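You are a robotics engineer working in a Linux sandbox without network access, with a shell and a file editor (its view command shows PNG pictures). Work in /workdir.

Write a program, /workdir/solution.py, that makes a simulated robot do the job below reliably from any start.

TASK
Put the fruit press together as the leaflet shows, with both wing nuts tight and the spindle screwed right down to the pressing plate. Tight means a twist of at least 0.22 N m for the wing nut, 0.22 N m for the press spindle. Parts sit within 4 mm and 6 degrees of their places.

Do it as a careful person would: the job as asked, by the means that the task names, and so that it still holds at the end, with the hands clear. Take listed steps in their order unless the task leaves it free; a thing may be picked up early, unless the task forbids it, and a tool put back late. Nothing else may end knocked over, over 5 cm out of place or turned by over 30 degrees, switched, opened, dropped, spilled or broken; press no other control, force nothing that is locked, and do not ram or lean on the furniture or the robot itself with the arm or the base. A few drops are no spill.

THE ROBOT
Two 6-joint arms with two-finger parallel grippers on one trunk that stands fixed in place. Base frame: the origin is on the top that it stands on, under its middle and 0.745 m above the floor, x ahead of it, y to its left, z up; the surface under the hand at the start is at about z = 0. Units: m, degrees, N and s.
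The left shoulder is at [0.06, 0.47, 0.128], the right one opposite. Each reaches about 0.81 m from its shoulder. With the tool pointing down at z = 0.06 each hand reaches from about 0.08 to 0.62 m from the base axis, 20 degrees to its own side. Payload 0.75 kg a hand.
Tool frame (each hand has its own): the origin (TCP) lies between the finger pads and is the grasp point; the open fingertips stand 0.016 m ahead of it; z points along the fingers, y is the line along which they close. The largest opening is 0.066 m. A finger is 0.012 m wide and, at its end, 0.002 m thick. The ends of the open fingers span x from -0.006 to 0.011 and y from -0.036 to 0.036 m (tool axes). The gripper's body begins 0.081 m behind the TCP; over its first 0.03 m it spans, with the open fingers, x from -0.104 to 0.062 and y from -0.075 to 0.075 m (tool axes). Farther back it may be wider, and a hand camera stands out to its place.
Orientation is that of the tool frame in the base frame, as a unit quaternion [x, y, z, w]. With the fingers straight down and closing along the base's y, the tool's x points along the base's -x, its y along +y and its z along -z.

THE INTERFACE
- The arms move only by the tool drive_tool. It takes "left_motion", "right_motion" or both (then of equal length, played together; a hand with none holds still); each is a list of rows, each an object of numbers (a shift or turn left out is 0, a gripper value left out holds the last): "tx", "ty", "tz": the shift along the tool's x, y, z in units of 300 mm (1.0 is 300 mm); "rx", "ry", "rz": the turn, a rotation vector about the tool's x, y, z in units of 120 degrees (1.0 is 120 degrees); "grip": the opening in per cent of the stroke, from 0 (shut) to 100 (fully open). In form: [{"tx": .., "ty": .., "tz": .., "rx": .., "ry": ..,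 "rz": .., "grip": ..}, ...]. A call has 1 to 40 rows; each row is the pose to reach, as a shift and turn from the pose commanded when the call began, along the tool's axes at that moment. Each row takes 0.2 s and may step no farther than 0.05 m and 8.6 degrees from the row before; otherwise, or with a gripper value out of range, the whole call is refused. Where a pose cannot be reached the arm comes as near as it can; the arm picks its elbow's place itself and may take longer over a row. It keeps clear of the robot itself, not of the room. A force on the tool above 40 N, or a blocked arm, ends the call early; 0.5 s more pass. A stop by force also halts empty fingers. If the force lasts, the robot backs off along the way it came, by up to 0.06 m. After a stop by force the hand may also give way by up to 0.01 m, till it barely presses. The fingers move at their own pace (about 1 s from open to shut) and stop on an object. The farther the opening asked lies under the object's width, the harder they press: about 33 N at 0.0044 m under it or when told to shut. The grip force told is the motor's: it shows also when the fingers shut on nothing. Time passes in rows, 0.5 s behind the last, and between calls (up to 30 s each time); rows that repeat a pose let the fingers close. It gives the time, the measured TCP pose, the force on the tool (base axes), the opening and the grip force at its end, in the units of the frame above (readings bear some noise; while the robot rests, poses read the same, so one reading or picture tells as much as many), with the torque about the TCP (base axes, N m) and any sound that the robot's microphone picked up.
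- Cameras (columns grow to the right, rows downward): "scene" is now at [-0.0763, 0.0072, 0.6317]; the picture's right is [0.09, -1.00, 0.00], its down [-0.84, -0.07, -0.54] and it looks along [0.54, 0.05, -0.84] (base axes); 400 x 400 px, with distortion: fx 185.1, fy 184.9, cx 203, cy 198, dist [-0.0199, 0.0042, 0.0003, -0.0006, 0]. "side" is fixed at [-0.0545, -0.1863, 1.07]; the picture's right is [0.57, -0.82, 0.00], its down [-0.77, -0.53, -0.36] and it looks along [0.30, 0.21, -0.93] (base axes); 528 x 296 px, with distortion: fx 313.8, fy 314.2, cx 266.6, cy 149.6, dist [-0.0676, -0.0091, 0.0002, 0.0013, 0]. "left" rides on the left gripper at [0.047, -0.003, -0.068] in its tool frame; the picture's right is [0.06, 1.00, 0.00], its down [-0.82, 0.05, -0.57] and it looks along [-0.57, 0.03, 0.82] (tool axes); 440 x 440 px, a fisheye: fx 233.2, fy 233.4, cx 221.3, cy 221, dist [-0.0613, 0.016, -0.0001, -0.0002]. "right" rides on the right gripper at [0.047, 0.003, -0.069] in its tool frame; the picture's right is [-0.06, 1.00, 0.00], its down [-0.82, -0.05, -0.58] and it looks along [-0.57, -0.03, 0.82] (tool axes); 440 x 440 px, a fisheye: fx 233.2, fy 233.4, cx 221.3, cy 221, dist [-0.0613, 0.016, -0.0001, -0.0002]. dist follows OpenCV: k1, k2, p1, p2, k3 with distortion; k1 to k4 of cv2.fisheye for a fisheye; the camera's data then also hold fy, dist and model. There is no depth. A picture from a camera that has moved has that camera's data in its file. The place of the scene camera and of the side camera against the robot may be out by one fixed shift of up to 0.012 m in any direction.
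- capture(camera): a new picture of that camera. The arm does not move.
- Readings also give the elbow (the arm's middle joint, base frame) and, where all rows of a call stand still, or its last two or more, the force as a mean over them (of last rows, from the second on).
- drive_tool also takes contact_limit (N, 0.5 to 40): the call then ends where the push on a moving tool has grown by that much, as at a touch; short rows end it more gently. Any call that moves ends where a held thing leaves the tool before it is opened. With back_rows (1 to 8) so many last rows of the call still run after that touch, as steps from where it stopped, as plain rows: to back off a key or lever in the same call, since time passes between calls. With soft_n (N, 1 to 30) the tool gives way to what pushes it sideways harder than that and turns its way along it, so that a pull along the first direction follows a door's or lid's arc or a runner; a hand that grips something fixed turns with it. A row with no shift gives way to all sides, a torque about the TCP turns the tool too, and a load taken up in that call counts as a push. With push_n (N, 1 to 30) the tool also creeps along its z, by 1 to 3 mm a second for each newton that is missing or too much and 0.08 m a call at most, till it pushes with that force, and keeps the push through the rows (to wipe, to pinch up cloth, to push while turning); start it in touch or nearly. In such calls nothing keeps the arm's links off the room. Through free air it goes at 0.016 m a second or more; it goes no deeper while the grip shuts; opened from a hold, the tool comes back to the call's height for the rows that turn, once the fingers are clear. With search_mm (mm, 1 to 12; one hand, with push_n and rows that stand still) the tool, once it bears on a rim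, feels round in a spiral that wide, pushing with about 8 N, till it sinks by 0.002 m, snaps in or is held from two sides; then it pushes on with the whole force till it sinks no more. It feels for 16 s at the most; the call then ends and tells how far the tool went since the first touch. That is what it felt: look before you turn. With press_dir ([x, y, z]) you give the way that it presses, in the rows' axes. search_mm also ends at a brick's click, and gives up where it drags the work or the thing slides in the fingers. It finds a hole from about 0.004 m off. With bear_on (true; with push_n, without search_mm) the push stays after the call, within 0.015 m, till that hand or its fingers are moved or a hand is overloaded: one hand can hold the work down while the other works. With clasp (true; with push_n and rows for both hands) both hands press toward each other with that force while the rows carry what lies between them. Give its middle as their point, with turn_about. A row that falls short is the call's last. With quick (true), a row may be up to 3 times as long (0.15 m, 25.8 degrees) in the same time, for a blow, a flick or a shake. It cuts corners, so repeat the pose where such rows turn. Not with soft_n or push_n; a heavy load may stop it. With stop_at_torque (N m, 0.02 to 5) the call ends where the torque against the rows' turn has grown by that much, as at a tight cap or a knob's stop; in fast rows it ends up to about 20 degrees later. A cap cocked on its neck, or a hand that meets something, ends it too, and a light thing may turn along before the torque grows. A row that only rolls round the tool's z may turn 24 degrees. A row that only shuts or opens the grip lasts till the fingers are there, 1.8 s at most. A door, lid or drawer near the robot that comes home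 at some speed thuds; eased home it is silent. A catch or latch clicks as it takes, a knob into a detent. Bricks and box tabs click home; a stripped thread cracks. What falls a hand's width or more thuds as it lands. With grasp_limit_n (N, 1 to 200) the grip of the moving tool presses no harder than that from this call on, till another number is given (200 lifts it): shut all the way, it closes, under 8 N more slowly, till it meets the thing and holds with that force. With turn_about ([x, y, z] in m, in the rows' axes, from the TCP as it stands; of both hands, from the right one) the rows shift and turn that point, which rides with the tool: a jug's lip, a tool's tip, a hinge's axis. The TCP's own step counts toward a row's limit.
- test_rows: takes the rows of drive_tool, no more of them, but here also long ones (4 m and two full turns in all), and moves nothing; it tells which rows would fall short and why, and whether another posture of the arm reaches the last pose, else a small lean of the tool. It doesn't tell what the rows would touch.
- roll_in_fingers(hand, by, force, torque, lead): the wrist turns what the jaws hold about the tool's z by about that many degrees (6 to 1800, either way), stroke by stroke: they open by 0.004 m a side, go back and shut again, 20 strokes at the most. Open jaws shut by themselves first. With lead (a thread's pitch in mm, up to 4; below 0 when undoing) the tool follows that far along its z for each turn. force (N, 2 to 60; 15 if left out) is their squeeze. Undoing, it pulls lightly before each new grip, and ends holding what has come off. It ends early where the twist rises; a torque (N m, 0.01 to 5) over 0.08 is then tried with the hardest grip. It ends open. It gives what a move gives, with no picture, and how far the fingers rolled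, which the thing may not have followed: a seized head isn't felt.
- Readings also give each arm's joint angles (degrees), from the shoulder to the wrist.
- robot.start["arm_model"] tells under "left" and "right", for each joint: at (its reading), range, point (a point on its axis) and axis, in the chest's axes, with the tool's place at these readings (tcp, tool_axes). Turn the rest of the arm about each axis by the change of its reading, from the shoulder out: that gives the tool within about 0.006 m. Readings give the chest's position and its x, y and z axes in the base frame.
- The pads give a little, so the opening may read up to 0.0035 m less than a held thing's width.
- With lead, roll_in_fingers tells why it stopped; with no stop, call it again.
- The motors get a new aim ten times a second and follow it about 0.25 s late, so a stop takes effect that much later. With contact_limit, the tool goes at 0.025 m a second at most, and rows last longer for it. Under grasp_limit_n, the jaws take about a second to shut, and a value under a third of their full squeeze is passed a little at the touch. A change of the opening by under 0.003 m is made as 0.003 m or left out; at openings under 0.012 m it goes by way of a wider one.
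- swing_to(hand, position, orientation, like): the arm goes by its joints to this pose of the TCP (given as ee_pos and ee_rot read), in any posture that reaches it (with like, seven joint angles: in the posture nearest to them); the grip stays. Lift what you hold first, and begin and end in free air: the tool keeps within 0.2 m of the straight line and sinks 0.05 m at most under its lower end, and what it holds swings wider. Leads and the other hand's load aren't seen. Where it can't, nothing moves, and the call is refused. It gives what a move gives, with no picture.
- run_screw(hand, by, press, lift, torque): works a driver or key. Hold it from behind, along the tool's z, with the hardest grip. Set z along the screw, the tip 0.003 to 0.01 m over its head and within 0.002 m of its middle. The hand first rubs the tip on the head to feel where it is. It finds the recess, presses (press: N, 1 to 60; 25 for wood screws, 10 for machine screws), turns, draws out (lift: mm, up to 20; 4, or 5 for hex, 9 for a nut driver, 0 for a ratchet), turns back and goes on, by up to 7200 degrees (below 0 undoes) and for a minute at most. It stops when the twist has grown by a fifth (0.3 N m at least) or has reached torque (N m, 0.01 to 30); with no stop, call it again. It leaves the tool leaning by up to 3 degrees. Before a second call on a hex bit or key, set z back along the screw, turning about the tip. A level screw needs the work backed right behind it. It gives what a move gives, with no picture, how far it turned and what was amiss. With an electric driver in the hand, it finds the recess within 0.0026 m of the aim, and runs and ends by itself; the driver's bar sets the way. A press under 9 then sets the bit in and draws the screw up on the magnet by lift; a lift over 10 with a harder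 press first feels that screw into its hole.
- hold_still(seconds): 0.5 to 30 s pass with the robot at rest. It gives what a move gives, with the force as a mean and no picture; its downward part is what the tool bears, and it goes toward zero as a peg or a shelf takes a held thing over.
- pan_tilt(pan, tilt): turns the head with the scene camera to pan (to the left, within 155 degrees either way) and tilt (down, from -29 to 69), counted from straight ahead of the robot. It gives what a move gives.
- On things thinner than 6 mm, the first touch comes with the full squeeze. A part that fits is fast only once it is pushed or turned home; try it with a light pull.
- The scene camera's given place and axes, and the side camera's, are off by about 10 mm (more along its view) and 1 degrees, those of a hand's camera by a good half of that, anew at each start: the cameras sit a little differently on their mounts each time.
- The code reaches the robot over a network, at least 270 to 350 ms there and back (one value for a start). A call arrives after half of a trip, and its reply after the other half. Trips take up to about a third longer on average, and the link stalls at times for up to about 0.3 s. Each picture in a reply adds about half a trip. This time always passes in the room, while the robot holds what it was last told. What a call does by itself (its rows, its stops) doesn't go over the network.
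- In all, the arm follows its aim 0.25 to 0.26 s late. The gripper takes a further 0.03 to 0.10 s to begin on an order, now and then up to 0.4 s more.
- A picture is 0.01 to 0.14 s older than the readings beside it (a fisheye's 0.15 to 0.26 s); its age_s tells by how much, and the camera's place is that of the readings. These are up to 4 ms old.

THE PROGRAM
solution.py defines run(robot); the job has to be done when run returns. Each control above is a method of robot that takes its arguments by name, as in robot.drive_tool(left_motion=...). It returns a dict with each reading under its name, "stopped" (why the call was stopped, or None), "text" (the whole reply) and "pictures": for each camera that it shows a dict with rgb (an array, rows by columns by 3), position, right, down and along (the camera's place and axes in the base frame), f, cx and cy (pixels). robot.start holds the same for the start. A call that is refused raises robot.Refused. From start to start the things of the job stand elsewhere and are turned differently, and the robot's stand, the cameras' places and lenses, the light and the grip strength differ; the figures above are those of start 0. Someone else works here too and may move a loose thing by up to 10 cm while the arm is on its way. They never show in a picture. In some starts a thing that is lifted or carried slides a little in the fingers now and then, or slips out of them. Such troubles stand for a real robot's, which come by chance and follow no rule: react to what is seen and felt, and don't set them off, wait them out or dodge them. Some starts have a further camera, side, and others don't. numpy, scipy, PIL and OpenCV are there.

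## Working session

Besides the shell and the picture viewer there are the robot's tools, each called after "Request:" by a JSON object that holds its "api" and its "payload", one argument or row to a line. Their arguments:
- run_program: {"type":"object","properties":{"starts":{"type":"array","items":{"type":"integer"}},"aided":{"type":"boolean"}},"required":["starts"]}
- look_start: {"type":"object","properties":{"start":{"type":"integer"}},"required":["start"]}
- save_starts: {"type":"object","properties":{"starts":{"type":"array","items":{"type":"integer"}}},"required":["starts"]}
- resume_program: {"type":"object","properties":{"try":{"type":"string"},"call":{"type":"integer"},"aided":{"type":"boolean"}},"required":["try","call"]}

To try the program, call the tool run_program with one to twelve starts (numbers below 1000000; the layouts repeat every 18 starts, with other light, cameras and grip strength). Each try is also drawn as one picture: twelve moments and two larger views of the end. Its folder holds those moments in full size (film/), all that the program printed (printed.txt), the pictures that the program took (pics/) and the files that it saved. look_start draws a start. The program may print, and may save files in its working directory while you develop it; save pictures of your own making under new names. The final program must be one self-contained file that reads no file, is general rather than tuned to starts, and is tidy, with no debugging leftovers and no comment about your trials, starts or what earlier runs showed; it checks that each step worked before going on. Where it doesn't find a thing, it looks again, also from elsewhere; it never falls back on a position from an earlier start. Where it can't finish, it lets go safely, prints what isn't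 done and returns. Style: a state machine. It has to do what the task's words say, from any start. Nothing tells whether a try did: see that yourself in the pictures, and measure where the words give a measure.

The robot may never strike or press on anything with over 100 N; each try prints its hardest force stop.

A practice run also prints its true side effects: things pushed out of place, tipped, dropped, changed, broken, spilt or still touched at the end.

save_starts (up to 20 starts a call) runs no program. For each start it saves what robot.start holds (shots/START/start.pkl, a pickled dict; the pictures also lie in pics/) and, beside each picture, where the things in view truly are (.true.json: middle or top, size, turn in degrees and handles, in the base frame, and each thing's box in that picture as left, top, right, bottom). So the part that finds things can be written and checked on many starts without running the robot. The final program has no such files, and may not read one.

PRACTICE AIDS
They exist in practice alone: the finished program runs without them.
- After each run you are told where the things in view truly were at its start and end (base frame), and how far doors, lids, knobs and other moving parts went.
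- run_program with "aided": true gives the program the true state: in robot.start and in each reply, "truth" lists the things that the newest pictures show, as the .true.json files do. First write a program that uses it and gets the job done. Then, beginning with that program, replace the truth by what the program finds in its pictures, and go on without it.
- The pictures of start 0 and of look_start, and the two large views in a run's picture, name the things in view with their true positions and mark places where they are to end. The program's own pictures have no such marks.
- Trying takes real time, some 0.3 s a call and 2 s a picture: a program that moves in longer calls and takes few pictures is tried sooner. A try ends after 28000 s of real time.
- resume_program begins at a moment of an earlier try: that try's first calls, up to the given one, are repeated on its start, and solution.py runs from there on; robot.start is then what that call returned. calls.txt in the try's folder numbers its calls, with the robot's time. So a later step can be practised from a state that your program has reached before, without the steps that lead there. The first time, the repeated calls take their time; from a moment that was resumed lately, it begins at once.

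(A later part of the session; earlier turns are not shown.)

View /workdir/v/b.png

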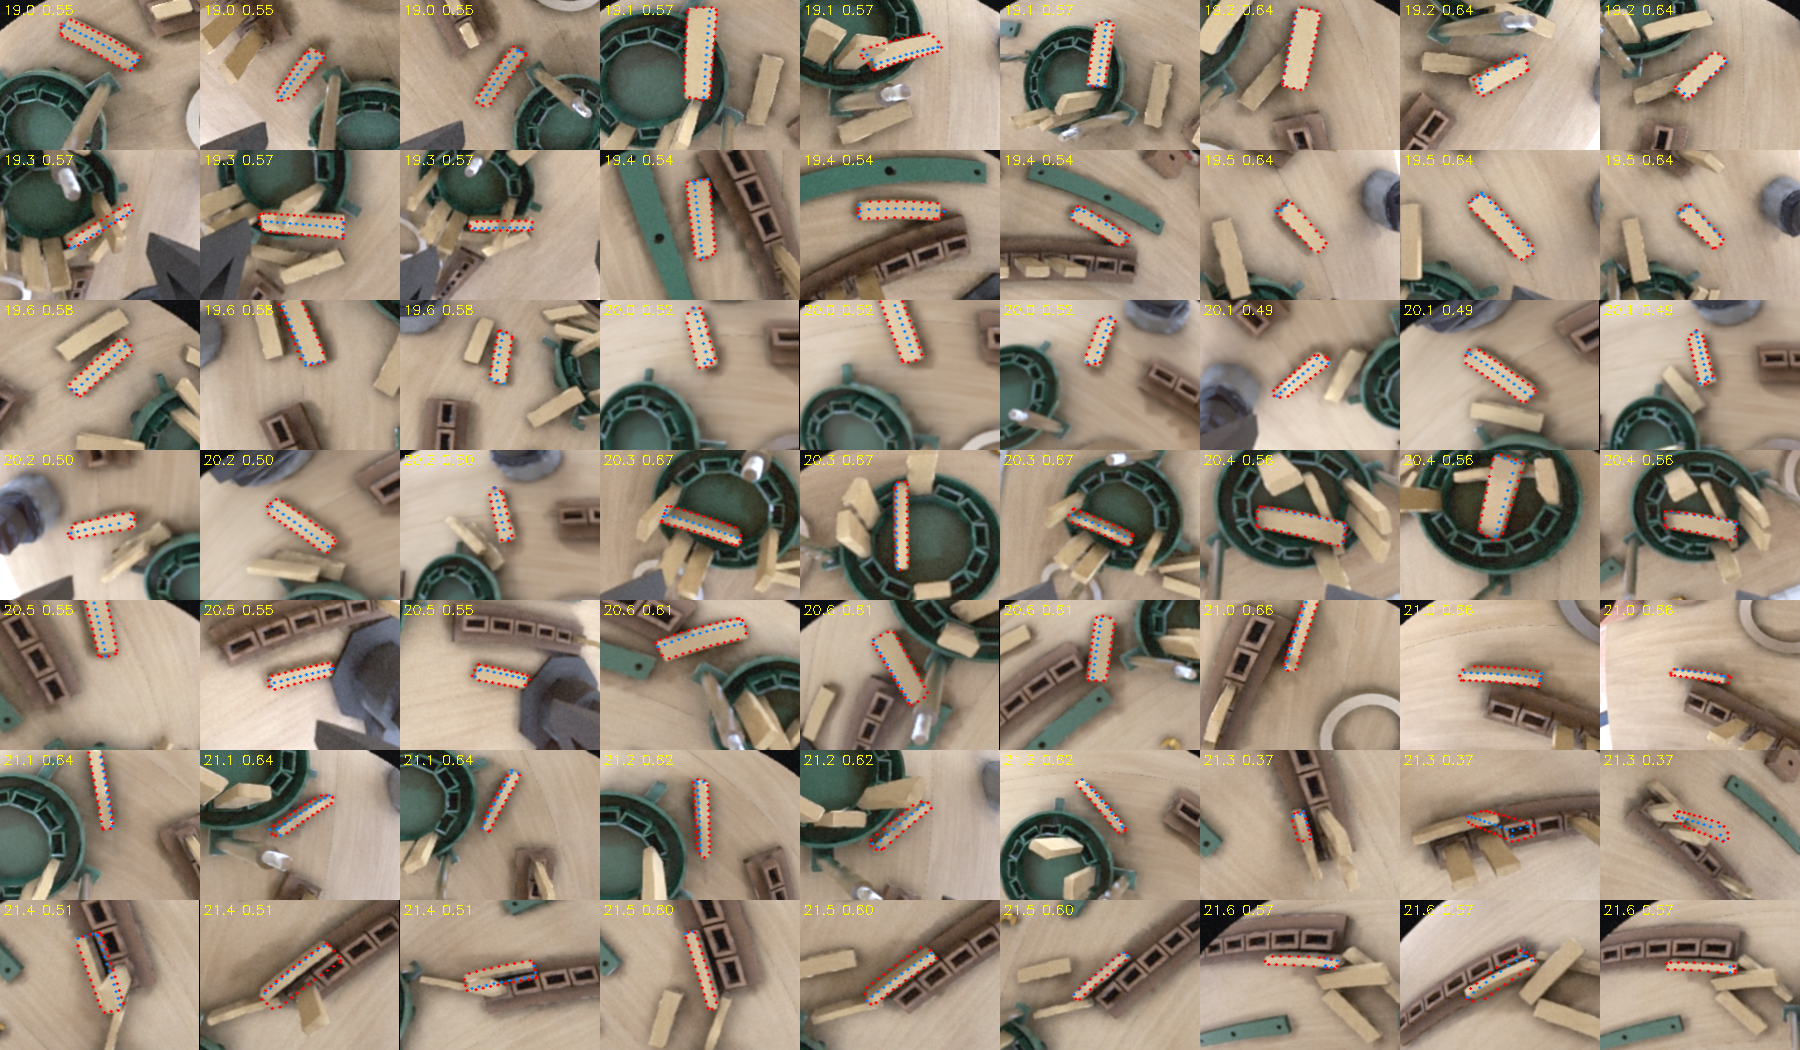

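View /workdir/v/a.png

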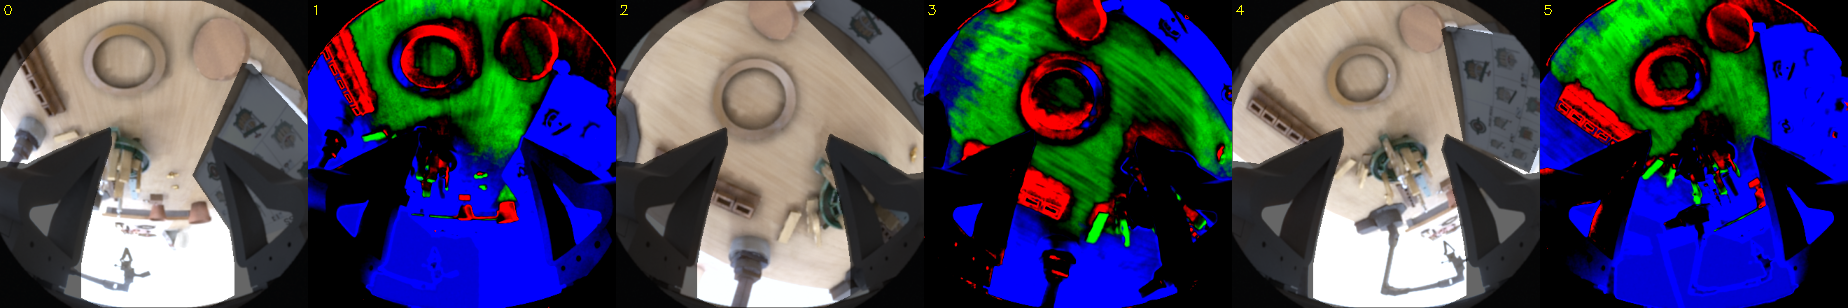

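```bash
cd /workdir; wc -l src/*.py; ls runs | tail -30; ls tools dev
```

```text
  179 src/a_geometry.py
   77 src/b_parts.py
  337 src/c_vision.py
   90 src/d_kin.py
  199 src/e_arm.py
  159 src/f_world.py
   64 src/g_survey.py
  181 src/h_plan.py
  138 src/i_eyes.py
  213 src/j_hands.py
  226 src/k_job.py
 1863 total
017_start36
017_start37
017_start38
017_start39
017_start40
017_start41
017_start42
017_start43
017_start44
017_start45
017_start46
017_start47
018_start37
018_start39
018_start42
018_start45
018_start47
019_start40
020_start48
020_start49
020_start50
020_start51
020_start52
020_start53
020_start54
020_start55
020_start56
020_start57
020_start58
020_start59
dev:
devhead.py
e1.py
e2.py
e3.py
e4.py
e5.py
e6.py
e7.py
lib0.py
mesh0.py
nutlib.py
res.py
x1.py
x2.py
x3.py
x4.py
x5.py
x6.py

tools:
att.py
bfit.pkl
bfit.py
build.py
cal0.pkl
cal1.pkl
cal1.py
cal2.pkl
cal2.py
cal3.pkl
cal3.py
cal4.py
cal4_0.pkl
cal4_1.pkl
cal4_2.pkl
cal4_3.pkl
cal5.py
cal5_0.pkl
cal5_1.pkl
cal5_2.pkl
cal5_3.pkl
cal6.py
det1.py
det2.py
dr1.py
dr2.py
dry.py
dryx.py
e10.py
e11.py
ed.py
env.py
fake.py
fing.pkl
fing.py
g1.py
geo.py
ikfit.py
ins1.py
ins2.py
ins3.py
ins4.py
ins5.py
ins6.py
mc.py
mont.py
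nu2.py
nut1.py
nz.py
parts.py
parts2.py
parts3.py
parts4.py
play1.py
plot.py
res.sh
sh.py
sh2.py
show.py
shp.py
sl1.py
sp1.py
st1.py
st2.py
st3.py
t1.py
t2.py
t3.py
t4.py
t5.py
t6.py
t7.py
truecam.py
up.py
```

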